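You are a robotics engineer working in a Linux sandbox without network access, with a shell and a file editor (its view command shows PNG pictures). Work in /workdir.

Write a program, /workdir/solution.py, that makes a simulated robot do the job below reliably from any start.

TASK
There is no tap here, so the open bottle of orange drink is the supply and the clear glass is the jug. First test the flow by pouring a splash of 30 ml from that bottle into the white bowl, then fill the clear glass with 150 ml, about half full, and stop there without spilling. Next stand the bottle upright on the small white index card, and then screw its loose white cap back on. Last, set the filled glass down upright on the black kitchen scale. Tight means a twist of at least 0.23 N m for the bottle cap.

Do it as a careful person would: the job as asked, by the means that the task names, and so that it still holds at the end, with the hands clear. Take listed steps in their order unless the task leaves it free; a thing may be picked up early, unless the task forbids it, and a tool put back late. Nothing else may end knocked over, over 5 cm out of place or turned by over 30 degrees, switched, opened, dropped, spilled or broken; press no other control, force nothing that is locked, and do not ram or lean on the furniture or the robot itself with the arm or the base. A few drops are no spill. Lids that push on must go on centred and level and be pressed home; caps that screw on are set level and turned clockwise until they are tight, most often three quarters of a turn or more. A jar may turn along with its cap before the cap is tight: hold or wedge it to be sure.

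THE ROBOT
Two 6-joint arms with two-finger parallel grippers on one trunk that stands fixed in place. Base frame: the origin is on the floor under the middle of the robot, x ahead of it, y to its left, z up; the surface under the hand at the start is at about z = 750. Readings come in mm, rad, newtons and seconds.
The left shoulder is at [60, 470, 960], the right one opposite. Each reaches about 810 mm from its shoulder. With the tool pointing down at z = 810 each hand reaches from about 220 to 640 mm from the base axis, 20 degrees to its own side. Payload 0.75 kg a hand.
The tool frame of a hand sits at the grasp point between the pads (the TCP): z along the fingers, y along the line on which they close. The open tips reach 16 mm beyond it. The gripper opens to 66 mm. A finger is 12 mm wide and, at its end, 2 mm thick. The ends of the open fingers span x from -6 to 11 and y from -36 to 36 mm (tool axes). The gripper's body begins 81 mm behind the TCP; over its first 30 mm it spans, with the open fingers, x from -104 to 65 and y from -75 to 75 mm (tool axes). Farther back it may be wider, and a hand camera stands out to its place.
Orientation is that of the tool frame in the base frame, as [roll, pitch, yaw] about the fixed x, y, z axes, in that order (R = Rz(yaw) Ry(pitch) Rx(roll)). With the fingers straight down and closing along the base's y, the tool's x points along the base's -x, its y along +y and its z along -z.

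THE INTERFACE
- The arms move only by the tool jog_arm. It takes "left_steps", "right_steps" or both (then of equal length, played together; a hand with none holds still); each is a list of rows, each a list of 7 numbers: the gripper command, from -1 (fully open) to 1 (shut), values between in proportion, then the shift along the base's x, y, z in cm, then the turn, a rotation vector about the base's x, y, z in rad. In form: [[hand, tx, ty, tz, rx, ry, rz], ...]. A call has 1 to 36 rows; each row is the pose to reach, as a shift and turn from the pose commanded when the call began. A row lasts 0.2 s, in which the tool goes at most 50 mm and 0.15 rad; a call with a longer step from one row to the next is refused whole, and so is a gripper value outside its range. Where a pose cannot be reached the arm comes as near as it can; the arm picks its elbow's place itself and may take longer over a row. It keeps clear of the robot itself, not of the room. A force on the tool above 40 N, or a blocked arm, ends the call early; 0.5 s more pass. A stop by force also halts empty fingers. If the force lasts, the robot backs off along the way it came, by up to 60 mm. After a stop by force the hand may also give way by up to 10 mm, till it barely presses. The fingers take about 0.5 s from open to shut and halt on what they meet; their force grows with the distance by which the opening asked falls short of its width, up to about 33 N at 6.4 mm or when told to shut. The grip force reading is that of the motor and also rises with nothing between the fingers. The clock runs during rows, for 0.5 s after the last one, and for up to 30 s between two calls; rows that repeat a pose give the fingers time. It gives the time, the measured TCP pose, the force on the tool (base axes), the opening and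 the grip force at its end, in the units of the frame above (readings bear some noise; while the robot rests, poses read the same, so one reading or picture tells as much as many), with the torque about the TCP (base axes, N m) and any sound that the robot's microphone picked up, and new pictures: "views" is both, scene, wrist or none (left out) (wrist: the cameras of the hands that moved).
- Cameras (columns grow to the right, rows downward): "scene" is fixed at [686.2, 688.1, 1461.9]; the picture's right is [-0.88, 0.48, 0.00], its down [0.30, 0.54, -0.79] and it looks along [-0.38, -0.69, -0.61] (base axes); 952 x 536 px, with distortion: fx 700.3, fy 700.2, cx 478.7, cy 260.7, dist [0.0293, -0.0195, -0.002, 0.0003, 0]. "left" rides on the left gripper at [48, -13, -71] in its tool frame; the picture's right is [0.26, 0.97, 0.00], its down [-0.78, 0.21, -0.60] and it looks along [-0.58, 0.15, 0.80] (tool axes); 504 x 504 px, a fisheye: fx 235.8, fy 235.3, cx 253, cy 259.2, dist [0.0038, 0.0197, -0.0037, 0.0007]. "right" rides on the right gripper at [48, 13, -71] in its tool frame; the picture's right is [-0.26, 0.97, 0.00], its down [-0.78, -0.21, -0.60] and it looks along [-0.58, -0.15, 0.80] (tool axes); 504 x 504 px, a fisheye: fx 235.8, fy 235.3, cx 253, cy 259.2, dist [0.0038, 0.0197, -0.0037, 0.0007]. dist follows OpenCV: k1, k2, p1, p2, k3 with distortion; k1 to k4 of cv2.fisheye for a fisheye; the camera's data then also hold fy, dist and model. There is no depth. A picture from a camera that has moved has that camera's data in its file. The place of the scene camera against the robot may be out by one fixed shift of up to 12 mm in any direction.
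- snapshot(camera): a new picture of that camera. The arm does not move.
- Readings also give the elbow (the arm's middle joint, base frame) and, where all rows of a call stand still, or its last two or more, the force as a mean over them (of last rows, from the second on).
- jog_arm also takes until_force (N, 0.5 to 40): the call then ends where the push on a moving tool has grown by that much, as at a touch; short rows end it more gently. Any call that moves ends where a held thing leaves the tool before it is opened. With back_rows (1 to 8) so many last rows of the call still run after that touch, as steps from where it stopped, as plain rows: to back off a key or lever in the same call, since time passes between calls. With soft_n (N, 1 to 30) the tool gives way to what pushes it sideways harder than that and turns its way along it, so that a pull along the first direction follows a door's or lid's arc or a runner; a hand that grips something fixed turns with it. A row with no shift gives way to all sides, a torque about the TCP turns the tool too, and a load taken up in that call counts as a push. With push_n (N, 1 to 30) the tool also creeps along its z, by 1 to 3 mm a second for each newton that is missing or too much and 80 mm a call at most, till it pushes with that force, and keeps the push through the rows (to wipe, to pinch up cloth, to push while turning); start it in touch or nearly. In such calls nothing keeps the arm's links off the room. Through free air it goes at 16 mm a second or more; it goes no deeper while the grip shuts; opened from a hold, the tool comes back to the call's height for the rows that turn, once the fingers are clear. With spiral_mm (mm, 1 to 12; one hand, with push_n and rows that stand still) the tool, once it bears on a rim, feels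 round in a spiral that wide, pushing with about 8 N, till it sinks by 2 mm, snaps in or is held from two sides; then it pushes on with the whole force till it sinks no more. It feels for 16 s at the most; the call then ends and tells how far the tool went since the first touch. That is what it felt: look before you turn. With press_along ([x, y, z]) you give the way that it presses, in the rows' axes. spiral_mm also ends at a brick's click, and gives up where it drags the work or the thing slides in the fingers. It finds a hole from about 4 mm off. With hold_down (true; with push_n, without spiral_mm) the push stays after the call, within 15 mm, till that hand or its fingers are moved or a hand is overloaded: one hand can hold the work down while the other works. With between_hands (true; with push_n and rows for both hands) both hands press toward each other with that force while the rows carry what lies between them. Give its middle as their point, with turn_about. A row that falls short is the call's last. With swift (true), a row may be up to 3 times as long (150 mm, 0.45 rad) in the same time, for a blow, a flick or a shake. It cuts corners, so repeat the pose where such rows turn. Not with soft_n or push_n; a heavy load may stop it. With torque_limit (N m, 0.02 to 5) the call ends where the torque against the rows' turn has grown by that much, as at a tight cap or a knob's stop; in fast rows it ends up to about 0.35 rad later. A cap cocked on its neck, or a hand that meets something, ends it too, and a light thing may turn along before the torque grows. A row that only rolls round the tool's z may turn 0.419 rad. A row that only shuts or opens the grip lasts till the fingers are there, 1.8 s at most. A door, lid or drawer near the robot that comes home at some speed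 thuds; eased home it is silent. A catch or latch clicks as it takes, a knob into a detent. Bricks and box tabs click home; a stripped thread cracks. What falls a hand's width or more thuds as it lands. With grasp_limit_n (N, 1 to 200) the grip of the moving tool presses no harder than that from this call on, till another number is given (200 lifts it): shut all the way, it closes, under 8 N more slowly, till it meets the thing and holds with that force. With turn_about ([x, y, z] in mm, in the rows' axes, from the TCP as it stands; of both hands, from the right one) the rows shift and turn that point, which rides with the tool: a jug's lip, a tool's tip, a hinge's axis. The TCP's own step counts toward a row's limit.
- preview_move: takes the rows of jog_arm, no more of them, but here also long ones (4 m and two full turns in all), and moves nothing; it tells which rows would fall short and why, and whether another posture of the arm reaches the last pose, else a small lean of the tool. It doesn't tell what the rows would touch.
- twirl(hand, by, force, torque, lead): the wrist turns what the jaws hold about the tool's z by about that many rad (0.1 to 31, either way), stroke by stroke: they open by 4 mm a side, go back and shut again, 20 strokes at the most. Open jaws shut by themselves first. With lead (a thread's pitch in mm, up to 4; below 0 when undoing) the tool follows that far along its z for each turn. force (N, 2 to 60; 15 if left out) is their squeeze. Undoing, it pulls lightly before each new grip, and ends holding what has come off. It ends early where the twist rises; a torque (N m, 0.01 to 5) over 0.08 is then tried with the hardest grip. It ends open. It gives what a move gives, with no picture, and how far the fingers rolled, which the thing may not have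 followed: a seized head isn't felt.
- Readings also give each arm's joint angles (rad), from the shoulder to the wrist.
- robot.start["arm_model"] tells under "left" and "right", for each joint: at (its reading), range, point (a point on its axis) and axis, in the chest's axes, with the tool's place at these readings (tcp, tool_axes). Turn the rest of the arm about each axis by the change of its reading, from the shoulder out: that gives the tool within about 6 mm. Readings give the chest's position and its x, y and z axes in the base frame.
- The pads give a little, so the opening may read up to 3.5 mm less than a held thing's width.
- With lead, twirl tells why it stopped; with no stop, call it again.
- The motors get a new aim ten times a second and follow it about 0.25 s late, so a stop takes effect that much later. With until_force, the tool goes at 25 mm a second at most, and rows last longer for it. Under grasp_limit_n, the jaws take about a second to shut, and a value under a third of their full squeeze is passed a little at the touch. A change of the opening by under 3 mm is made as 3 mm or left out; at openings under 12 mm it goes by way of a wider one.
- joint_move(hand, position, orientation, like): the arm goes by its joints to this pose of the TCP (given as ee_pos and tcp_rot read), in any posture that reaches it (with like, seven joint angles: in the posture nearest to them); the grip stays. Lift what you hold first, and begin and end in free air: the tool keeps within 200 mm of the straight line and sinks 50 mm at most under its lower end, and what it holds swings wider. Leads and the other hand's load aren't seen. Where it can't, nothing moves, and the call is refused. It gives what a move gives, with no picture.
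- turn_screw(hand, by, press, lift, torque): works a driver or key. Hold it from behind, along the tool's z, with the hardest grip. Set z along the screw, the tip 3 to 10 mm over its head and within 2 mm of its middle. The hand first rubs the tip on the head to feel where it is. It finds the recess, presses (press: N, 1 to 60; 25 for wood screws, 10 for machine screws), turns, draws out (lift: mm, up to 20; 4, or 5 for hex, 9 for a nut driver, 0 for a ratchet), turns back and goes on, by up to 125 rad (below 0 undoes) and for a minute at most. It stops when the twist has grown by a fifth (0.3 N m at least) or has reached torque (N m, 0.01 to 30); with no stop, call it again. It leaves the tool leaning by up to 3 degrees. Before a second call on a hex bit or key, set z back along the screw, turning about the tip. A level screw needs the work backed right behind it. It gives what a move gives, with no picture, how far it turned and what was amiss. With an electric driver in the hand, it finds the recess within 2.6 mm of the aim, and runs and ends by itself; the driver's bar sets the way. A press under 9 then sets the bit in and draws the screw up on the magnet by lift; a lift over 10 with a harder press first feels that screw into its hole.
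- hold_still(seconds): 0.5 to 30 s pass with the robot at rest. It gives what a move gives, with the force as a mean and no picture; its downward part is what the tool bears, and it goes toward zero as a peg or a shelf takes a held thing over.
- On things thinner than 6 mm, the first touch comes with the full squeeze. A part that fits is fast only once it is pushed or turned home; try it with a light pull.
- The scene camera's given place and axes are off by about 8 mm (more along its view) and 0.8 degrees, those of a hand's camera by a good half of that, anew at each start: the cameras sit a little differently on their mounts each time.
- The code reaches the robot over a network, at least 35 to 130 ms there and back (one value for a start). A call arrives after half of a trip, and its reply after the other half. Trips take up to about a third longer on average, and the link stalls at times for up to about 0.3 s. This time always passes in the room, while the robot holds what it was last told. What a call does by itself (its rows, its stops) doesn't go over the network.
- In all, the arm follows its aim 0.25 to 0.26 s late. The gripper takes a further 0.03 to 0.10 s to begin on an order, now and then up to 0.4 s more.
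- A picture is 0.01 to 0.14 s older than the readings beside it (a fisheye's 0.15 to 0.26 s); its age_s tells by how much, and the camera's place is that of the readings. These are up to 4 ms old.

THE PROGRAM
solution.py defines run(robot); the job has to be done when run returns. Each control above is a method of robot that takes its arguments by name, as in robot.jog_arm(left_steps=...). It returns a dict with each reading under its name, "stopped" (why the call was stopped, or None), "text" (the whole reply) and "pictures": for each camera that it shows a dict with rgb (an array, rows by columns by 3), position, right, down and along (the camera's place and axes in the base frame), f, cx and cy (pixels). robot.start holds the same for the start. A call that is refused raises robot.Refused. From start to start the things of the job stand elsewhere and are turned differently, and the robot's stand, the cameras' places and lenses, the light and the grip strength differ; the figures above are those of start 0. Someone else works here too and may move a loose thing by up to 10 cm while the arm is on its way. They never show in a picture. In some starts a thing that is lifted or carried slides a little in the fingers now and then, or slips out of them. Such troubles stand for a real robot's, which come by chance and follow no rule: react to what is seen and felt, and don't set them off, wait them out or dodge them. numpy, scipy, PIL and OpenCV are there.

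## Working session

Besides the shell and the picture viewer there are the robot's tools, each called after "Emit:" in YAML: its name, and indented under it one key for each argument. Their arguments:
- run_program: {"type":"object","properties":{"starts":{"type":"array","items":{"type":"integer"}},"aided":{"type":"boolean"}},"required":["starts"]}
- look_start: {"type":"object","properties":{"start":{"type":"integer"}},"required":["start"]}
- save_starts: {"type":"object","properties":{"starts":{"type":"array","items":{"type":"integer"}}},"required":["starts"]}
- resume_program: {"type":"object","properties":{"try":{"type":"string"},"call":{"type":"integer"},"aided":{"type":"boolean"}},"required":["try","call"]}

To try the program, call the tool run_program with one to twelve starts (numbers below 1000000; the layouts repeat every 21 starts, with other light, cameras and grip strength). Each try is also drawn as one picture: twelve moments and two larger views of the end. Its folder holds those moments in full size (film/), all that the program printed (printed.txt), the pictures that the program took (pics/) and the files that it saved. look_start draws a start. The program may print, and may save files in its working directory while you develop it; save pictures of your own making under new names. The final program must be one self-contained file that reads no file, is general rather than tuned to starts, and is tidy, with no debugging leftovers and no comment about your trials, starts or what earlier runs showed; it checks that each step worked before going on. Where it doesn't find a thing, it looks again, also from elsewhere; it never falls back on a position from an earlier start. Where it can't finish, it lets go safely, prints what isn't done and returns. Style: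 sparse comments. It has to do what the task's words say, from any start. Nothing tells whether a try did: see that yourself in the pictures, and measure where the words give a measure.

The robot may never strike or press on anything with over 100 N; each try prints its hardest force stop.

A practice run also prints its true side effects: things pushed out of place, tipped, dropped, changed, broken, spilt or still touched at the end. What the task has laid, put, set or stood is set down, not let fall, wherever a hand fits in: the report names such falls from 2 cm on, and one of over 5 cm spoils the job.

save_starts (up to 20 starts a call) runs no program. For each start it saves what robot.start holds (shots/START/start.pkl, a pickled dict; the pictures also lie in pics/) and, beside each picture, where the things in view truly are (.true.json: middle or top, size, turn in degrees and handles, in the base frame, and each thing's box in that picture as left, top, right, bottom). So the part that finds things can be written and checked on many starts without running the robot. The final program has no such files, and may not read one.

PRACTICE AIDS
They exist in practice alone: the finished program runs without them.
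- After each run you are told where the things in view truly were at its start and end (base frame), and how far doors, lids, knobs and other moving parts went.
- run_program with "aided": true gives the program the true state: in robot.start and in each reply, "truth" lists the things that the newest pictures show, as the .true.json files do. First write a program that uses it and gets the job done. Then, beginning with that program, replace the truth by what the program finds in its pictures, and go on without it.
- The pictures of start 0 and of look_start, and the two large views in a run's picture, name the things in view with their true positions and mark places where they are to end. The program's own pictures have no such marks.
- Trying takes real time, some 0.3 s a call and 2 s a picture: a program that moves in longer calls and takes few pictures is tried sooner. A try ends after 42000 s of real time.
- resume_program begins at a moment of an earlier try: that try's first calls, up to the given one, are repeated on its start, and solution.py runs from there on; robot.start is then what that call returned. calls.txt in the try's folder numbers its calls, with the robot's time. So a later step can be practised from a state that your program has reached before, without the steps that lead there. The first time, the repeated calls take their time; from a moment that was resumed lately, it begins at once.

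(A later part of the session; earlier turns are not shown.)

```bash
cd /workdir && wc -l src/*.py && cat src/a_arm.py
```

```text
  406 src/a_arm.py
  329 src/b_vision.py
  187 src/c_pour.py
  607 src/d_job.py
 1529 total
"""Pour 30 ml into the bowl and 150 ml into the glass, cap the bottle on the card, set the glass on the scale.

Lengths are in mm and angles in rad, in the base frame, unless a name says otherwise.
"""
import re
from collections import namedtuple
from contextlib import suppress

import cv2
import numpy as np
from scipy.ndimage import map_coordinates
from scipy.spatial.transform import Rotation

TABLE = 750.0
UP = np.array([0.0, 0.0, 1.0])


class Trouble(Exception):
    """A step did not work and could not be mended."""


class Lost(Trouble):
    """A held thing has left the fingers."""


class Slid(Trouble):
    """A held thing has slid so far that it has to be gripped anew."""


def rot(vector):
    return Rotation.from_rotvec(np.array(vector, float)).as_matrix()


def rotvec(matrix):
    return Rotation.from_matrix(matrix).as_rotvec()


def rot_y(angle):
    return rot([0, angle, 0])


def rot_z(angle):
    return rot([0, 0, angle])


def tilt_to(up):
    return Rotation.align_vectors([up], [UP])[0].as_matrix()


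def heading(angle):
    return np.array([np.cos(angle), np.sin(angle), 0.0])


def at(xy, z):
    return np.array([xy[0], xy[1], z], float)


def span(a, b):
    return float(np.hypot(a[0] - b[0], a[1] - b[1]))


def tool(yaw, pitch, roll=0.0):
    """Fingers along yaw, pitched below the horizontal; the camera is below at roll 0 and on top at roll pi."""
    z = heading(yaw) * np.cos(pitch) - UP * np.sin(pitch)
    y = heading(yaw + np.pi / 2)
    return np.stack([np.cross(y, z), y, z], 1) @ rot_z(roll)


def ease(count):
    u = np.arange(1, count + 1) / count
    return 0.6 * u + 0.4 * u * u * (3 - 2 * u)


class Arm:
    """Moves one arm along joint paths, commanding ahead of each joint's sag and friction."""

    UPPER, KINK, FORE, HAND = np.hypot(60, 300), np.arctan2(60, 300), 300.0, 199.7
    LOW = np.array([-3.0, -1.8, 0.3, -3.0, 0.06, -2.9])
    HIGH = np.array([3.0, 1.215, 3.05, 3.0, 2.17, 2.9])
    STIFFNESS = np.array([145e3, 220e3])
    EASY_REACH = 545.0
    CLEAR = TABLE + 235
    PARKED = np.array([0.1, 0.1, 1.3, 0.0, 1.7, 0.0])
    BALLS = np.array([[x, 0, -96] for x in (-84, -50, 0, 45)] + [[48, 0, -87], [0, 0, -150], [0, 0, -200]]
                     + [[3, s * y, z] for y, z in ((30, -96), (56, -96), (44, -50), (38, -22), (34, 4)) for s in (-1, 1)])
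    RADII = np.array([22.0] * 13 + [15.0] * 2 + [9.0] * 2)

    def __init__(self, bot, name):
        self.bot, self.name = bot, name
        self.side = 1.0 if name == 'right' else -1.0
        start = bot.state
        self.shoulder = np.array(start['chest position']) + start['arm_model'][name]['point'][1]
        self.sag = np.array([0.0, 0.025, 0.006, 0.0, 0.003, 0.0])
        self.friction = np.array([0.003, 0.021, 0.008, 0.003, 0.006, 0.003])
        self.aim, self.aim_known = self.q, False
        self.grip = -1.0
        self.load = 0.0
        self.held_width = None

    def read(self, what):
        return np.array(self.bot.state[f'{self.name}_{what}'], float)

    @property
    def q(self):
        return np.delete(self.read('joint angles'), 2)

    @property
    def p(self):
        return self.forward(self.q)[0]

    @property
    def R(self):
        return self.forward(self.q)[1]

    @property
    def opening(self):
        return float(self.read('grip_width'))

    def forward(self, q):
        base = rot_z(self.side * q[0])
        fore = base @ rot_y(q[1] + q[2])
        elbow = self.shoulder + base @ rot_y(q[1]) @ [60, 0, 300]
        R = fore @ rot_z(self.side * q[3]) @ rot_y(q[4]) @ rot_z(self.side * q[5])
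        return elbow + fore[:, 2] * self.FORE + R[:, 2] * self.HAND, R, elbow

    def inverse(self, p, R):
        w = p - R[:, 2] * self.HAND - self.shoulder
        cos = np.clip((w @ w - self.UPPER ** 2 - self.FORE ** 2) / (2 * self.UPPER * self.FORE), -1, 1)
        bend = np.arccos(cos)
        lift = np.arctan2(np.hypot(w[0], w[1]), w[2]) - np.arctan2(self.FORE * np.sin(bend), self.UPPER + self.FORE * cos)
        return self.with_wrist([self.side * np.arctan2(w[1], w[0]), lift - self.KINK, bend + self.KINK], R)

    def with_wrist(self, q, R):
        M = (rot_z(self.side * q[0]) @ rot_y(q[1] + q[2])).T @ R
        wrist = [self.side * np.arctan2(M[1, 2], M[0, 2]), np.arccos(np.clip(M[2, 2], -1, 1)),
                 self.side * np.arctan2(M[2, 1], -M[2, 0])]
        return np.r_[q[:3], wrist]

    def bearing(self, p):
        return float(np.arctan2(p[1] - self.shoulder[1], p[0] - self.shoulder[0]))

    def reach(self, p, R):
        return float(np.linalg.norm(p - R[:, 2] * self.HAND - self.shoulder))

    def can(self, p, R, reach=EASY_REACH):
        q, spare = self.inverse(p, R), np.array([0, 0, 0, 0.15, 0.12, 0.15])
        return self.reach(p, R) <= reach and bool(np.all(q > self.LOW + spare) and np.all(q < self.HIGH - spare))

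    def lowest(self, p, R):
        return ((p + self.BALLS @ R.T)[:, 2] - self.RADII).min()

    def room(self, p, R, place, radius, top):
        """The gap between the hand and an upright cylinder."""
        balls = p + self.BALLS @ R.T
        aside = np.hypot(balls[:, 0] - place[0], balls[:, 1] - place[1]) - radius
        return float((np.hypot(np.maximum(aside, 0), np.maximum(balls[:, 2] - top, 0)) - self.RADII).min())

    def room_to(self, p, R, other_p, other_R):
        """The gap between the two hands in these poses."""
        mine, theirs = p + self.BALLS @ R.T, other_p + self.BALLS @ other_R.T
        return float((np.linalg.norm(mine[:, None] - theirs, axis=2) - self.RADII[:, None] - self.RADII).min())

    def yielding(self, q, force):
        """How far the joints give way to a downward force on the tool."""
        p, _, elbow = self.forward(q)
        levers = np.array([span(p, self.shoulder), span(p, self.shoulder) - span(elbow, self.shoulder)])
        return np.r_[0, force * levers / self.STIFFNESS, 0, 0, 0]

    def take_over(self):
        """Make the commanded pose a known one, as it is not at the start or after a stop of either arm."""
        self.aim = self.q - self.sag
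        aim = self.aim - self.yielding(self.q, self.load)
        p, R, _ = self.forward(aim)
        with suppress(Trouble):
            self.bot.call('joint_move', hand=self.name, position=p.tolist(),
                          orientation=Rotation.from_matrix(R).as_euler('xyz').tolist(), like=self.read('joint angles').tolist())
            self.aim, self.aim_known = aim, True

    def send(self, aims, **options):
        """Command these joint angles, a row each; gives the reason for a stop, or None."""
        rows, last = [], self.aim
        for aim in aims:
            (a, A, _), (b, B, _) = self.forward(last), self.forward(aim)
            count = int(max(np.linalg.norm(b - a) / 46, np.linalg.norm(rotvec(B @ A.T)) / 0.135)) + 1
            rows += [last + (aim - last) * (i + 1) / count for i in range(count)]
            last = aim
        for first in range(0, len(rows), 36):
            p0, R0, _ = self.forward(self.aim)
            poses = [self.forward(q) for q in rows[first:first + 36]]
            steps = [[self.grip, *((p - p0) / 10).tolist(), *rotvec(R @ R0.T).tolist()] for p, R, _ in poses]
            reply = self.bot.call('jog_arm', **{f'{self.name}_steps': steps}, **options)
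            stopped = reply['stopped']
            short = reply.get(f'{self.name} hand out of reach, approached as far as the arm can') or ''
            done = int(re.findall(r'row (\d+)', short)[-1]) if 'would meet' in short else len(steps)
            self.aim = rows[first + done - 1]
            for arm in (self.bot.left, self.bot.right) if stopped else ():
                arm.aim, arm.aim_known = arm.q - arm.sag, False
            self.check_hold(stopped or '')
            if stopped or done < len(steps):
                return stopped or short
        return None

    def check_hold(self, stopped):
        if self.held_width is None:
            return
        if 'held thing left' in stopped or self.opening < self.held_width - 10:
            self.held_width, self.load = None, 0.0
            raise Lost(f'the {self.name} hand lost what it held')
        if self.opening < self.held_width - 1.8:
            self.held_width = self.opening
            raise Slid(f'what the {self.name} hand holds has slid')

    def follow(self, path, press=0.0, learn=True, lean=0, rest=1, **options):
        """Follow joint angles. press: newtons downward; lean: the way that shoulder and elbow both push."""
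        if not self.aim_known:
            self.take_over()
        start, way = self.q, np.zeros(6)
        passed, aims = start.copy(), []
        for q in path:
            moved = np.abs(q - passed) > 0.0012
            way[moved], passed[moved] = np.sign(q - passed)[moved], q[moved]
            if lean:
                way[1:3] = lean
            if press:
                way[1], way[2] = 1, way[2] or 1
            aim = q - self.sag - self.yielding(q, self.load - press) + way * self.friction
            aims.append(np.where(way == 0, self.aim, aim))
        stopped = self.send(aims + aims[-1:] * rest, **options)
        if learn and self.aim_known and not stopped and not press:
            error = self.q - path[-1]
            valid = (way != 0) & ((np.abs(self.q - start) > 0.001) | (error * way < 0)) & (np.abs(error) < 0.04)
            self.sag += 0.55 * error * valid
            self.friction = np.maximum(self.friction - 0.25 * error * way * valid, 0.001)
        return stopped

    def straight(self, p, R, step, turn, about):
        p0, R0, _ = self.forward(self.q)
        w = rotvec(R @ R0.T)
        a, b = p0 + R0 @ about, p + R @ about
        path = []
        for u in ease(int(max(np.linalg.norm(b - a) / step, np.linalg.norm(w) / turn)) + 1):
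            Ru = rot(w * u) @ R0
            path.append(self.inverse(a + (b - a) * u - Ru @ about, Ru))
        if np.any(path[-1] < self.LOW) or np.any(path[-1] > self.HIGH):
            raise Trouble(f'the {self.name} hand cannot reach {np.round(p).tolist()}')
        return path

    def line(self, p, R=None, step=25.0, turn=0.08, within=4.0, about=(0, 0, 0), **options):
        """A straight move through free air; step and turn are per row of 0.2 s."""
        R = self.R if R is None else R
        for attempt in range(4):
            stopped = self.follow(self.straight(p, R, step, turn, np.array(about, float)), **options)
            if stopped:
                if attempt >= 2:
                    raise Trouble(f'the {self.name} arm was stopped: {stopped}')
                step, turn = step / 2, turn / 2
            elif np.linalg.norm(self.p - p) < within and np.linalg.norm(rotvec(R @ self.R.T)) < 0.01 * within:
                return
        if np.linalg.norm(self.p - p) > 15:
            raise Trouble(f'the {self.name} arm did not arrive')

    def raised(self, q):
        """These joint angles, with the shoulder turned up until the hand is above everything on the table."""
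        q, R = np.array(q, float), self.forward(q)[1]
        for _ in range(4):
            p = self.forward(q)[0]
            missing = self.CLEAR - self.lowest(p, R)
            if missing > 0.5:
                q = self.with_wrist(q - [0, missing / span(p - R[:, 2] * self.HAND, self.shoulder), 0, 0, 0, 0], R)
        return q

    def swing(self, q, step=0.11, shape=np.array, **options):
        """A move by the joints; shape may alter the angles along the way."""
        for _ in range(3):
            start = self.q
            path = [shape(start + (q - start) * u) for u in ease(int(np.abs(q - start).max() / step) + 1)]
            stopped = self.follow(path, **options)
            if not stopped:
                return
            step /= 2
        raise Trouble(f'the {self.name} arm was stopped: {stopped}')

    def lifted(self, q):
        """Like raised, but the wrist keeps its angles."""
        p, R, _ = self.forward(q)
        missing = max(self.CLEAR - self.lowest(p, R), 0)
        return q - [0, missing / max(span(p, self.shoulder), 150), 0, 0, 0, 0]

    def travel(self, q):
        """Up, over everything and down to these joint angles, with nothing in the hand that could spill."""
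        up, over = self.raised(self.q), self.raised(q)
        if np.abs(up - self.q).max() > 0.005:
            self.swing(up, 0.06, lean=-1)
        self.draw_in(self.EASY_REACH)
        self.swing(over, shape=self.lifted)
        if np.abs(over - q).max() > 0.005:
            self.swing(q, 0.05)

    def park(self):
        self.travel(self.PARKED)

    def stretch(self, p, R):
        """Near full stretch, shoulder and elbow turning against each other read as a large force: go up and over."""
        def level(q):
            return self.with_wrist(q, R)

        for _ in range(2):
            start, goal = self.q, self.inverse(p, R)
            goal = level(np.minimum(goal, self.HIGH))
            shoulder, elbow = (goal - start)[1:3]
            if shoulder * elbow < 0 and abs(elbow) > 0.02:
                over = level([goal[0], min(start[1], goal[1]), min(start[2], goal[2])])
                self.swing(over, 0.05, level, lean=-1)
                if self.q[1] - over[1] > 0.07:
                    raise Trouble(f'the {self.name} arm does not rise')
                shoulder = 1
            self.swing(goal, 0.04, level, lean=np.sign(shoulder))
            if np.linalg.norm(self.p - self.forward(goal)[0]) < 4:
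                return

    def draw_in(self, reach, height=None):
        p, R = at(self.p, height or self.p[2]), self.R
        if self.reach(p, R) > reach + 10:
            wrist = p - R[:, 2] * self.HAND - self.shoulder
            self.stretch(p - at(wrist, 0) * (1 - np.sqrt(reach ** 2 - wrist[2] ** 2) / np.hypot(*wrist[:2])), R)
        elif height:
            self.line(p, step=18)

    def burden(self, q):
        """The shoulder's work, as a distance. Beyond about 590 it can hold the load but not raise it."""
        p, R, _ = self.forward(q)
        return (p - R[:, 2] * (self.HAND - 98) - self.shoulder) @ heading(self.side * q[0]) + 39 * (self.load - 4.4)

    def pick_up(self, rise):
        """Lift straight up or, far out, by the elbow, which is strong enough at any distance."""
        R, top, path = self.R, self.p[2] + rise, [self.q]
        if self.burden(self.q) < 560:
            return self.line(at(self.p, top), step=6, within=6)
        for row in range(1, 30):
            if self.forward(path[-1])[0][2] < top:
                path.append(self.with_wrist(path[-1] - [0, 0, min(0.005 * row, 0.02), 0, 0, 0], R))
        self.follow(path, learn=False, lean=-1)

    def folded(self, turn, bearing):
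        """The joint angles with the hand turned outward by so much and the TCP on this bearing."""
        q = self.with_wrist(self.q, rot_z(-self.side * turn) @ self.R)
        return q + [self.side * (bearing - self.bearing(self.forward(q)[0])), 0, 0, 0, 0, 0]

    def hoist(self, height, room):
        """Raise a load that hangs clear of the table, folding the hand in where the shoulder needs that.

        room(p) tells how free a place on the way is.
        """
        for limit in (572, 545, 520):
            start = self.bearing(self.p)
            turn = next((turn for turn in np.arange(0, 1.6, 0.1) if self.burden(self.folded(turn, start)) < limit), 1.6)
            if turn:
                ways = [[self.folded(turn * u, start + aside * u) for u in ease(int(turn / 0.07) + 1)]
                        for aside in sorted(np.arange(-0.3, 0.31, 0.05), key=abs)]
                self.follow(max(ways, key=lambda way: sum(room(self.forward(q)[0]) for q in way)), learn=False, lean=-1)
            q, R = self.q, self.R
            self.follow([self.with_wrist(q - [0, rise, 0, 0, 0, 0], R) for rise in (0.01, 0.025, 0.04, 0.05)], learn=False, lean=-1)
            if q[1] - self.q[1] > 0.028:
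                self.draw_in(505, height)
                return
        raise Trouble(f'the {self.name} arm cannot raise the load')

    def lower(self, floor, step=4.0):
        """Go down until something bears the hand, at most to this height; gives whether it did."""
        p, R = self.p, self.R
        for z in np.arange(p[2] - step, floor - step, -step):
            stopped = self.follow([self.inverse(at(p, z), R)], learn=False, lean=1)
            if stopped or self.p[2] - z > 7:
                self.relax()
                return True
        return False

    def relax(self):
        """Stay here, pressing no more than the hand's load does."""
        self.send([self.q - self.sag] * 2)

    def set_opening(self, width, **options):
        self.grip = float(np.clip(1 - width / 33, -1, 1))
        self.send([self.aim] * 4, **options)
        return self.opening

    def release(self, width=66.0):
        self.held_width, self.load = None, 0.0
        self.set_opening(width)


class Bot:
    """The robot's newest readings and its two arms."""

    def __init__(self, robot):
        self.robot = robot
        self.state = dict(robot.start)
        self.left, self.right = Arm(self, 'left'), Arm(self, 'right')

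    def call(self, control, **arguments):
        try:
            reply = getattr(self.robot, control)(**arguments)
        except self.robot.Refused as refusal:
            raise Trouble(f'{control} was refused: {refusal}') from refusal
        self.state.update(reply)
        return reply
```

```bash
cd /workdir && cat src/d_job.py
```

```text
class Job:
    # Hand, its place, its yaw and pitch, and the spot on the table that it then overlooks.
    VIEWS = [('left', (400, 280, 1090), (-1.2, 1.5), (430, 230)), ('right', (360, -160, 1090), (0.8, 1.2), (440, -80)),
             ('left', (420, 170, 1090), (-1.2, 1.2), (430, 80)), ('right', (420, -240, 1090), (1.2, 1.3), (450, -170)),
             ('left', (310, 200, 1070), (-1.2, 1.35), (370, 110)), ('left', (480, 400, 1090), (-0.6, 1.5), (430, 380))]
    SURE = {'bottle': 0.8, 'bowl': 0.75, 'glass': 0.75, 'cap': 0.8, 'card': 0.8, 'scale': 0.7}
    BODIES = {'bottle': [(36, 150), (20, 204)], 'glass': [(40, 92)], 'bowl': [(75, 68)]}
    CARRY = TABLE + 310
    # The cap is tight at these twists (N m) once it has been turned so far; its thread ends after three quarters of a turn.
    TURNS, TWISTS = (4.4, 4.85, 5.4), (0.7, 0.4, 0.3)

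    def __init__(self, robot):
        self.bot = Bot(robot)
        self.left, self.right = self.bot.left, self.bot.right
        self.eyes = {arm: Eye(arm) for arm in (self.left, self.right)}
        self.place, self.yaw = {}, {}
        self.hold = None
        self.bottle, self.bottle_weight, self.most_slide = BOTTLE, 4.4, 6.5
        self.to_fill, self.bowl_gauge = [BOWL, GLASS], BowlGauge()
        self.card_up = UP
        self.to_left = np.zeros(3)
        self.turned = 0.0

    def note(self, shape, seen):
        self.place[shape.name], self.yaw[shape.name] = seen.level, seen.yaw

    def survey(self, shapes, arms):
        """Look over the table from one place after another, until these things are found."""
        best, used = {}, set()
        known = self.place.get(shapes[0].name)
        for name, p, angles, spot in sorted(self.VIEWS, key=lambda view: 0 if known is None else span(view[3], known)):
            arm = getattr(self.bot, name)
            wanted = [shape for shape in shapes if best.get(shape.name, 0) < self.SURE[shape.name]]
            if wanted and arm in arms:
                arm.travel(arm.inverse(np.array(p, float), tool(*angles)))
                used.add(arm)
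                view = self.eyes[arm].look()
                for shape in wanted:
                    seen = view.find(shape, spot, 260)
                    if seen and seen.score > best.get(shape.name, self.SURE[shape.name] - 0.15):
                        best[shape.name] = seen.score
                        self.note(shape, seen)
        for arm in used - {arms[0]}:
            arm.park()
        for shape in shapes:
            if shape.name not in best:
                raise Trouble(f'the {shape.name} was not found')

    def sight(self, arm, shape, radius, view=None):
        """Look for a thing near its last known place."""
        seen = (view or self.eyes[arm].look()).find(shape, self.place[shape.name], radius)
        if not seen or seen.score < self.SURE[shape.name] - 0.2:
            return None
        self.note(shape, seen)
        return seen

    def approach(self, arm, shape, pose, stations):
        """Near a thing by way of stations (so far back, so far up), looking at each.

        pose(place) gives the hand's offset from the thing and its orientation. Gives the pose and the true vertical.
        """
        for attempt in range(6):
            offset, R = pose(self.place[shape.name])
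            up = UP
            for index, (back, rise) in enumerate(stations):
                expected = self.place[shape.name]
                p = expected + offset - R[:, 2] * back + UP * rise
                if index:
                    arm.line(p, tilt_to(up) @ R, within=2.5)
                else:
                    arm.travel(arm.inverse(p + UP * 30 * (attempt % 3), R))
                    start = arm.p
                seen = self.sight(arm, shape, 30 if index else 130)
                if not seen or span(seen.level, expected) > (22 if index else 45):
                    break
                up = seen.up + up * (index > 0)
                up /= np.linalg.norm(up)
            else:
                return seen.level + offset, tilt_to(up) @ R, up
            arm.line(start)
            if not seen:
                self.survey([shape], [arm])
        raise Trouble(f'the {shape.name} could not be approached')

    def room(self, arm, p, R, *others):
        """The gap between the hand and the nearest of these standing things."""
        return min(arm.room(p, R, self.place[name], radius, TABLE + top) for name in others for radius, top in self.BODIES[name])

    def gap(self, p, radius, *others):
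        """The gap between a thing carried low and the nearest of these standing things, as far as it matters."""
        return min(30, *(span(p, self.place[name]) - radius - self.BODIES[name][0][0] for name in others))

    def side_on(self, arm, place, rise=1.5, depth=9.0, askew=0.5, pitch=0.06):
        """A level hand, camera on top, with the fingertips round the bottle's axis; best turned outward by askew."""
        def pose(turn):
            R = tool(arm.bearing(place) - arm.side * turn, pitch, np.pi)
            return UP * rise - depth * R[:, 2], R

        def merit(turn):
            offset, R = pose(turn)
            gap = min(self.room(arm, place + offset - back * R[:, 2], R, 'glass', 'bowl') for back in (0, 25, 50))
            return min(gap, 25) - 10 * abs(turn - askew) - max(arm.reach(place + offset, R) - Arm.EASY_REACH, 0)

        return pose(max(np.arange(askew / 2, 1.2, 0.05), key=merit))

    def from_above(self, arm, place, grip, others, steepest, reach, roll=0.0):
        """The steepest hand that reaches this place, clear of the standing things. grip(R) is its offset from the place."""
        def pose(angles):
            R = tool(arm.bearing(place) - arm.side * angles[0], angles[1], roll)
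            return grip(R), R

        def merit(angles):
            offset, R = pose(angles)
            p = place + offset
            if not (arm.can(p, R, reach) and arm.can(p - R[:, 2] * 110, R)):
                return -1e3
            gap = min(self.room(arm, p - R[:, 2] * back, R, *others) for back in (0, 55, 110))
            return min(gap, 30) + 12 * angles[1] - 5 * abs(angles[0])

        turns = np.arange(0.4 if roll else -1.5, 1.51, 0.15)
        angles = max(((turn, pitch) for turn in turns for pitch in np.arange(steepest, 0.5, -0.07)), key=merit)
        if merit(angles) == -1e3:
            raise Trouble(f'the {arm.name} hand cannot reach {np.round(place).tolist()}')
        return pose(angles)

    def carry(self, arm, take, use):
        """Take a thing and do something with it, gripping anew if it slides in the fingers or slips out."""
        for _ in range(7):
            try:
                try:
                    take(arm)
                    return use()
                except Slid:
                    self.put_back()
            except Lost:
                arm.release()
                arm.line(arm.p + UP * 50)
                if span(arm.p, self.hold.origin[0]) > 60:
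                    self.survey([self.hold.shape], [arm, self.left if arm is self.right else self.right])
        raise Trouble('the thing would not stay in the fingers')

    def set_down(self, p):
        """Lower what is held until it stands, which should be with the hand at about this place, and let go."""
        arm = self.hold.arm
        arm.held_width -= 5
        arm.line(p + UP * 14, step=14, within=3)
        if not arm.lower(p[2] - 35):
            raise Trouble('nothing took the weight of the held thing')
        arm.release(arm.opening + 10)
        if self.hold.shape is GLASS:
            arm.set_opening(30)
            arm.line(arm.p + UP * 50, step=12)
        else:
            arm.set_opening(66)
            arm.line(arm.p - arm.R[:, 2] * 70 + UP * 45)

    def put_back(self):
        hold = self.hold
        p, R = hold.origin
        hold.arm.held_width -= 5
        hold.inspect()
        if hold.shape is CAP:
            hold.arm.travel(hold.arm.inverse(p + UP * 35, R))
        hold.arm.line(at(p, max(hold.arm.p[2], p[2] + 35)), hold.upright(R), step=20, within=6)
        self.set_down(p + UP * hold.slide)

    def take_bottle(self, arm):
        """Take the bottle by its neck and lift it off the table."""
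        for _ in range(4):
            p, R, up = self.approach(arm, self.bottle, lambda place: self.side_on(arm, place), [(100, 80), (45, 5), (0, 0)])
            if np.linalg.norm(p - arm.p) > 1.5:
                arm.line(p, R, within=2)
            if 33 < arm.set_opening(0) < 43:
                hold = self.hold = Hold(self.eyes[arm], self.bottle, self.place['bottle'], up)
                if hold.seen and hold.point[0] > -7 and 1 < hold.point[2] < 11:
                    arm.held_width, arm.load = 34.8, self.bottle_weight
                    arm.pick_up(42)
                    return self.check_bottle()
            arm.release()
            arm.line(arm.p - arm.R[:, 2] * 60)
        raise Trouble('the bottle could not be gripped')

    def check_bottle(self, slide=9.5):
        if self.hold.inspect() and (self.hold.point[0] < -slide or self.hold.point[2] > 15):
            self.most_slide += 0.7
            raise Slid('the bottle has slid')

    def hoist_bottle(self):
        self.hold.arm.hoist(self.CARRY, lambda p: self.gap(p, 36, 'glass', 'bowl'))
        self.check_bottle()

    def watch_glass(self, spout):
        """Put the right camera beside the glass, as high as the drink is to rise and as near as it can come."""
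        arm = self.right

        def pose(place):
            for away in range(90, 260, 10):
                for turn in (0.3, 0.45, 0.6):
                    yaw = arm.bearing(place) + turn
                    p, R = place - away * heading(yaw) - UP * 38, tool(yaw, 0.6)
                    if arm.can(p, R, 535) and arm.room_to(p, R, *spout.pose(1.5, spout.over)) > 45:
                        return p, R
            raise Trouble('the glass cannot be watched')

        p, R = pose(spout.place)
        arm.travel(arm.inverse(p + UP * 175, R))
        for rise in (175, 135, 205):
            arm.line(p + UP * rise, R)
            seen = self.eyes[arm].look().find(GLASS, spout.place, 55)
            if seen and seen.score > 0.55:
                p, R = pose(seen.level)
                arm.line(p + UP * 50, tilt_to(seen.up) @ R, step=18)
                arm.line(p, tilt_to(seen.up) @ R, step=8, within=2.5)
                return GlassGauge(self.eyes[arm], seen.level, seen.up)
        raise Trouble('the right camera does not find the glass')

    def pour_into(self, spout):
        for _ in range(3):
            spout.arrive()
            self.place[spout.shape.name], self.bowl_gauge.spout = spout.place, spout
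            gauge = self.bowl_gauge if spout.shape is BOWL else self.watch_glass(spout)
            if spout.aim() and span(spout.place, self.place[spout.shape.name]) < 25:
                if not spout.pour(gauge):
                    raise Trouble(f'the {spout.shape.name} did not get its {gauge.TARGET} ml')
                self.left.load = self.bottle_weight = self.bottle_weight - 0.01 * gauge.TARGET
                return
            self.right.park()
        raise Trouble(f'the bottle could not be brought over the {spout.shape.name}')

    def pour_all(self):
        self.hoist_bottle()
        for shape in list(self.to_fill):
            # With the lip sunk between the fingers, the drink would run over them.
            self.check_bottle(self.most_slide)
            spout = Spout(self.hold, shape, self.place[shape.name])
            try:
                self.pour_into(spout)
                self.to_fill.remove(shape)
            finally:
                spout.leave()
                self.right.park()
        self.put_back()
        if not self.sight(self.left, BOTTLE, 40):
            self.survey([BOTTLE], [self.left])

    def pour(self):
        self.right.park()
        self.survey([BOTTLE, BOWL, GLASS], [self.left, self.right])
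        self.carry(self.left, self.take_bottle, self.pour_all)
        self.left.park()

    def spot_on_card(self):
        """The card's middle, or so far along the card that the left hand can reach the bottle to hold it."""
        shifts = sorted(((along, across, 0) for along in range(-28, 29) for across in range(-4, 5)), key=np.linalg.norm)
        spots = self.place['card'] + shifts @ rot_z(self.yaw['card']).T
        return min(spots, key=lambda spot: max(span(spot + self.to_left, self.left.shoulder), 797))

    def stand_bottle(self):
        arm, seen_by_left = self.right, self.place['bottle']

        def over_card(card):
            offset, R = self.side_on(arm, at(card, TABLE + 187))
            return offset + UP * 187, R

        def take(arm):
            self.take_bottle(arm)
            if span(seen_by_left, self.place['bottle']) < 40 and span(seen_by_left, self.place['card']) > 70:
                self.to_left = at(seen_by_left - self.place['bottle'], 0)

        self.survey([CARD, CAP], [arm, self.left])
        self.card_up = self.approach(arm, CARD, over_card, [(70, 50)])[2]
        self.carry(arm, take, self.onto_card)
        self.mend_stand()

    def mend_stand(self):
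        for _ in range(3):
            if self.on_card():
                return
            self.carry(self.right, self.take_bottle, self.onto_card)
        raise Trouble('the bottle does not stand on the card')

    def on_card(self):
        """Whether the bottle stands on the card. It hides much of it, so a poor fit counts only where the card is expected."""
        view, card = self.eyes[self.right].look(), self.place['card']
        if not self.sight(self.right, self.bottle, 40, view):
            return False
        view.hide(self.place['bottle'], UP, *BOTTLE_RINGS)
        seen = view.polish(CARD, view.refine(CARD, card, self.yaw['card']), card, 30)
        if seen.score > 0.5:
            self.note(CARD, seen)
        else:
            self.sight(self.right, CARD, 130, view)
        along, across, _ = rot_z(-self.yaw['card']) @ (self.place['bottle'] - self.place['card'])
        return abs(along) < 40 and abs(across) < 17

    def onto_card(self):
        arm, hold, spot = self.right, self.hold, self.spot_on_card()
        way = [arm.p + (spot - arm.p) * u for u in np.linspace(0.3, 1, 8)]
        if arm.burden(arm.q) > 565 or min(self.gap(p, 36, 'glass') for p in way) < 12:
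            self.hoist_bottle()
        R = self.side_on(arm, at(spot, TABLE + 187))[1]
        # The loaded hand droops, which swings the bottle's foot back.
        ahead = 6 * R[:, 2]
        arm.line(at(spot + ahead - R @ hold.point, arm.p[2]), hold.upright(R, self.card_up), step=18)
        self.check_bottle()
        self.place['bottle'] = at(spot, spot[2] + 185)
        self.set_down(at(spot + ahead - R @ hold.point, hold.origin[0][2] + hold.slide))

    def cap_pitch(self):
        """The steepest pitch at which the right hand can turn the cap on the bottle."""
        arm, p = self.right, self.place['bottle'] + UP * 28
        for pitch in np.arange(np.pi / 2, 0.55, -0.05):
            R = tool(arm.bearing(p) + 0.75, pitch)
            if arm.can(p, R, 535) and arm.can(p - R[:, 2] * 50, R, 550):
                return pitch
        raise Trouble('the right hand cannot reach the top of the bottle')

    def cap_grip(self, R):
        """From the middle of the cap's top to the hand, with the fingertips 3 mm short of the cap's lower edge."""
        return at(-R @ [5, 0, 10], -12 - (R @ [11, 0, 16])[2])

    def take_cap(self, arm):
        def pose(place):
            return self.from_above(arm, place, self.cap_grip, ['bottle', 'glass'], self.cap_pitch(), 535)

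        for _ in range(4):
            p, R, up = self.approach(arm, CAP, pose, [(110, 0), (25, 10)])
            arm.line(p + UP * 8, R, step=10, within=2)
            arm.line(p, R, step=4, within=2)
            if 36 < arm.set_opening(0) < 44:
                self.hold = Hold(self.eyes[arm], CAP, self.place['cap'], up)
                arm.held_width = arm.opening
                arm.line(arm.p + UP * 25, step=8)
                return arm.line(arm.p - arm.R[:, 2] * 60)
            arm.release()
            arm.line(arm.p - arm.R[:, 2] * 60)
        raise Trouble('the cap could not be gripped')

    def hold_bottle(self):
        """The left fingertips take the bottle's shoulder; the farther it stands, the lower, where it is wider.

        Gives the place of the ring by the left arm's readings.
        """
        arm, seen_by_right = self.left, self.place['bottle']

        def pose(place):
            far = span(place, arm.shoulder)
            lower = np.clip(1.7 * (far - 806), 0, 25)
            return self.side_on(arm, place, -19 - lower, max(10, far - 789), 0.2, 0.06 + lower / 200)

        self.place['bottle'] = seen_by_right + self.to_left
        back = max(60.0, span(self.place['bottle'], arm.shoulder) - 750)
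        _, _, up = self.approach(arm, self.bottle, pose, [(back + 50, 100), (back, 35)])
        for _ in range(3):
            offset, R = pose(self.place['bottle'])
            p = self.place['bottle'] + offset
            if np.linalg.norm(p - arm.p) < 6:
                break
            (arm.stretch if arm.reach(p, R) > arm.EASY_REACH else arm.line)(p, tilt_to(up) @ R)
            self.sight(arm, self.bottle, 20)
        arm.set_opening(0)
        if not self.clamped:
            arm.release()
        ring, self.place['bottle'] = self.place['bottle'], seen_by_right
        return ring

    @property
    def clamped(self):
        return self.left.grip > 0 and self.left.opening > 43

    def hands_off(self):
        self.right.line(self.right.p + UP * 40, within=8)
        self.right.park()
        self.left.release()
        self.left.draw_in(min(520, self.left.reach(self.left.p, self.left.R) - 40))
        self.left.park()

    def stroke_yaws(self, pitch, ring):
        """The yaws from and to which the right hand can turn the cap beside the left hand."""
        arm, p = self.right, self.place['bottle'] + UP * 28
        for least in (8, 3, -2):
            runs = [[]]
            for yaw in arm.bearing(p) + np.arange(-0.8, 1.1, 0.1):
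                R = tool(yaw, pitch)
                if arm.can(p, R) and arm.room_to(ring + UP * 24 + self.cap_grip(R), R, self.left.p, self.left.R) > least:
                    runs[-1].append(yaw)
                else:
                    runs.append([])
            yaws = max(runs, key=len)
            if len(yaws) > 5:
                return yaws[-1], max(yaws[0], yaws[-1] - 1.4)
        raise Trouble('there is no room to turn the cap')

    def over_neck(self, R):
        """Bring the cap to just above the neck. Gives the place of the ring."""
        arm, hold = self.right, self.hold
        ring = self.place['bottle']
        for rise in (58, 45, 45):
            arm.line(ring + UP * rise - R @ hold.point, R, step=8, within=3)
            view = self.eyes[arm].look()
            hold.inspect(view)
            up = arm.R @ hold.axis
            seen = view.hide(hold.place, up, (21, 0), (21, -15)).held(NECK, ring, up, 0.01, 12)
            if seen.score > 0.4:
                ring = seen.place + (up - UP) * rise
                if rise < 50 and span(ring, hold.place) < 5:
                    break
        return ring

    def off_neck(self):
        """The way from the cap to the neck, on whose lip it rests."""
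        arm, hold = self.right, self.hold
        view, up = self.eyes[arm].look(), arm.R @ hold.axis
        hold.inspect(view)
        if self.cocked(view, hold.place, up):
            arm.line(arm.p + UP * 25, step=8, within=6)
            raise Slid('the cap has turned in the fingers')
        seen = view.hide(hold.place, up, (21, 0), (21, -15)).held(NECK, hold.place - 32.5 * up, up, 0.01, 0.3)
        return at(seen.place + 32.5 * up - hold.place, 0) * (seen.score > 0.35)

    def cocked(self, view, top, up):
        level = view.held(CAP, top, up, 0.02)
        free = view.held(CAP, level.place, up, 0.2)
        return free.score > level.score + 0.1 and free.up @ up < np.cos(0.17)

    def seat_cap(self, R):
        """Touch the neck's lip with the cap, off to one side, then shift it until it sinks 9 mm lower, onto the thread."""
        arm, hold = self.right, self.hold
        self.approach(arm, BOTTLE, lambda place: (-R @ [25, 0, 75], R), [(0, 0)])
        R = hold.upright(R)
        ring = self.over_neck(R)
        goal, seated = at(ring + 4 * R[:, 1] - R @ hold.point, arm.p[2]), ring[2] + 22
        # The camera tells the neck's distance less well than its direction, so the tries are spread along its view.
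        for nearer in (1.2, 0.3, 2.2, 1.2, 3.2, -0.6, 0.8, 2.7, 1.7, 4.0, 0.0, 1.2, 2.2, -1.4, 3.4):
            arm.line(goal, step=6, within=1.2)
            before = arm.p
            if not arm.lower(before[2] - 42, 3.0):
                break
            if hold.place[2] < seated:
                self.place['cap'], self.bottle = hold.place, CAPPED
                return
            seated = max(seated, hold.place[2] - 6)
            goal = at(before + self.off_neck() - nearer * np.cross(R[:, 1], UP), arm.p[2] + 11)
            arm.line(at(arm.p, goal[2]), step=6, within=4)
        raise Slid('the cap did not go onto the neck')

    def over_cap(self, R):
        """Bring the open hand to just above the cap on the bottle. Gives the middle of the cap's top."""
        arm = self.right
        if arm.grip > 0:
            arm.relax()
            arm.release(58)
            arm.line(arm.p + UP * 18, step=10, within=6)
        for rise in (18, 18, 60, 18, 18):
            expected = self.place['cap']
            arm.line(expected + self.cap_grip(R) + UP * rise, R, within=3)
            seen = self.eyes[arm].look().find(CAP._replace(height=210), expected, rise + 8)
            if seen and seen.score > 0.5:
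                self.place['cap'] = seen.place
                if rise < 20 and span(seen.place, expected) < 15:
                    return seen.place
        self.bottle = BOTTLE
        raise Lost('the cap is not on the bottle')

    def twist(self):
        """The twist between cap and bottle: the mean of what the two wrists feel."""
        axis = self.right.R[:, 2]
        return float(self.right.read('wrist_torque') @ axis / axis[2] - self.left.read('wrist_torque')[2]) / 2

    def turn_cap(self, pose, stroke):
        """One stroke; near the end of the thread it goes in steps. Gives whether the cap is tight."""
        arm, start, before = self.right, self.right.R, self.turned
        free = float(np.clip(self.TURNS[0] - before, 0.15, stroke))
        angles = np.arange(free, stroke + 0.01, 0.12) if stroke - free > 0.6 else [free]
        for last, angle in zip([0, *angles], angles):
            steps = [0, *ease(int((angle - last) / 0.06) + 1)]
            stopped = arm.follow([pose(last + (angle - last) * u) for u in steps], press=3.0, rest=2)
            self.turned = before - rotvec(arm.R @ start.T)[2]
            if stopped or not self.clamped:
                break
            if self.twist() > np.interp(self.turned, self.TURNS, self.TWISTS, left=np.inf):
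                return True
        return False

    def tighten_cap(self, stroke):
        """Turn the cap stroke by stroke. The hand's error differs between the two ends of a stroke, so both are measured."""
        arm = self.right
        initial = rot_z(stroke) @ arm.R
        self.turned = 0.0
        end, top = self.over_cap(arm.R), self.over_cap(initial)
        shift, clamps = end - top, 1

        def pose(angle):
            R = rot_z(-angle) @ initial
            error = rot_z((stroke - angle) / 2) @ shift * np.sin(angle / 2) / np.sin(stroke / 2)
            return arm.inverse(top + error + self.cap_grip(R), R)

        for _ in range(int(8 / stroke) + 4):
            if not self.clamped and clamps < 4:
                clamps += 1
                self.hands_off()
                self.hold_bottle()
                arm.travel(arm.inverse(top + self.cap_grip(initial) + UP * 60, initial))
                top = self.over_cap(initial)
            arm.line(top + self.cap_grip(initial), initial, step=6, within=2)
            if 36 < arm.set_opening(0) < 44 and self.turn_cap(pose, stroke):
                self.over_cap(arm.R)
                return
            self.place['cap'] = top
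            top = self.over_cap(initial)
        raise Trouble('the cap did not get tight')

    def screw_on(self):
        arm, hold = self.right, self.hold
        pitch = np.arcsin(-hold.origin[1][2, 2])
        arm.park()
        try:
            first, last = self.stroke_yaws(pitch, self.hold_bottle())
            self.seat_cap(hold.upright(tool(last, pitch)))
            self.tighten_cap(first - last)
        finally:
            self.hands_off()

    def cap_bottle(self):
        self.carry(self.right, self.take_cap, self.screw_on)
        self.approach(self.right, CAPPED, lambda place: self.side_on(self.right, place), [(70, 45)])
        self.mend_stand()
        self.right.park()

    def on_rim(self, place):
        """A hand that pinches the glass's wall at one side."""
        def grip(R):
            return R @ [-5, 38 * np.sign((self.left.shoulder - place) @ R[:, 1]), -6] + UP * 20 * R[2, 2]

        return self.from_above(self.left, place, grip, ['bottle', 'bowl'], 1.4, 505, np.pi)

    def take_glass(self, arm):
        self.approach(arm, SCALE, lambda place: self.on_rim(place + UP * 92), [(90, 190)])
        arm.set_opening(30)
        for _ in range(4):
            p, R, up = self.approach(arm, GLASS, self.on_rim, [(90, 60), (0, 45)])
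            arm.line(p + UP * 36, R, step=10, within=2.5)
            arm.line(p, R, step=8, within=2.5)
            if arm.set_opening(0) < 12:
                self.hold = Hold(self.eyes[arm], GLASS, self.place['glass'], up)
                arm.held_width, arm.load = 0.0, 4.2
                arm.pick_up(35)
                if self.hold.inspect() and self.hold.slide < 9:
                    return
                self.put_back()
            else:
                arm.release(30)
                arm.line(arm.p + UP * 50, step=12)
        raise Trouble('the glass could not be gripped')

    def onto_scale(self):
        arm, hold = self.left, self.hold
        arm.hoist(hold.origin[0][2] + 60, lambda p: self.gap(p, 80, 'bowl', 'bottle'))
        for _ in range(3):
            scale, R = self.place['scale'], hold.origin[1]
            R = hold.upright(rot_z(arm.bearing(scale) - arm.bearing(hold.origin[0])) @ R)
            arm.line(at(scale - R @ hold.point, arm.p[2]), R, step=14, turn=0.05)
            hold.inspect()
            seen = hold.view((41, 0), (37, -92)).find(SCALE, scale, 110)
            if not seen or seen.score < self.SURE['scale'] or span(seen.level, scale) < 20:
                break
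            self.note(SCALE, seen)
        self.place['glass'] = hold.place
        self.set_down(at(arm.p, hold.origin[0][2] + 18 + hold.slide))

    def weigh_glass(self):
        self.survey([SCALE], [self.left, self.right])
        self.carry(self.left, self.take_glass, self.onto_scale)
        seen = self.sight(self.left, GLASS._replace(height=110), 40)
        if not seen or span(seen.level, self.place['scale']) > 45:
            raise Trouble('the glass does not stand on the scale')
        self.left.park()

    def steps(self):
        yield 'pour 30 ml into the bowl and 150 ml into the glass', self.pour
        yield 'stand the bottle on the card', self.stand_bottle
        yield 'screw the cap on', self.cap_bottle
        yield 'set the glass on the scale', self.weigh_glass

    def give_up(self):
        """Set down what is held and take the hands away."""
        with suppress(Trouble):
            if self.hold and self.hold.arm.held_width is not None:
                self.put_back()
        for arm in (self.right, self.left):
            with suppress(Trouble):
                if arm.held_width is None:
                    arm.release()
                    arm.park()


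def run(robot):
    job = Job(robot)
    steps = list(job.steps())
    for index, (_, step) in enumerate(steps):
        try:
            step()
        except Trouble as trouble:
            job.give_up()
            print(f'Stopped, as {trouble}. Not done:', '; '.join(name for name, _ in steps[index:]))
            return
    print('Done.')
```

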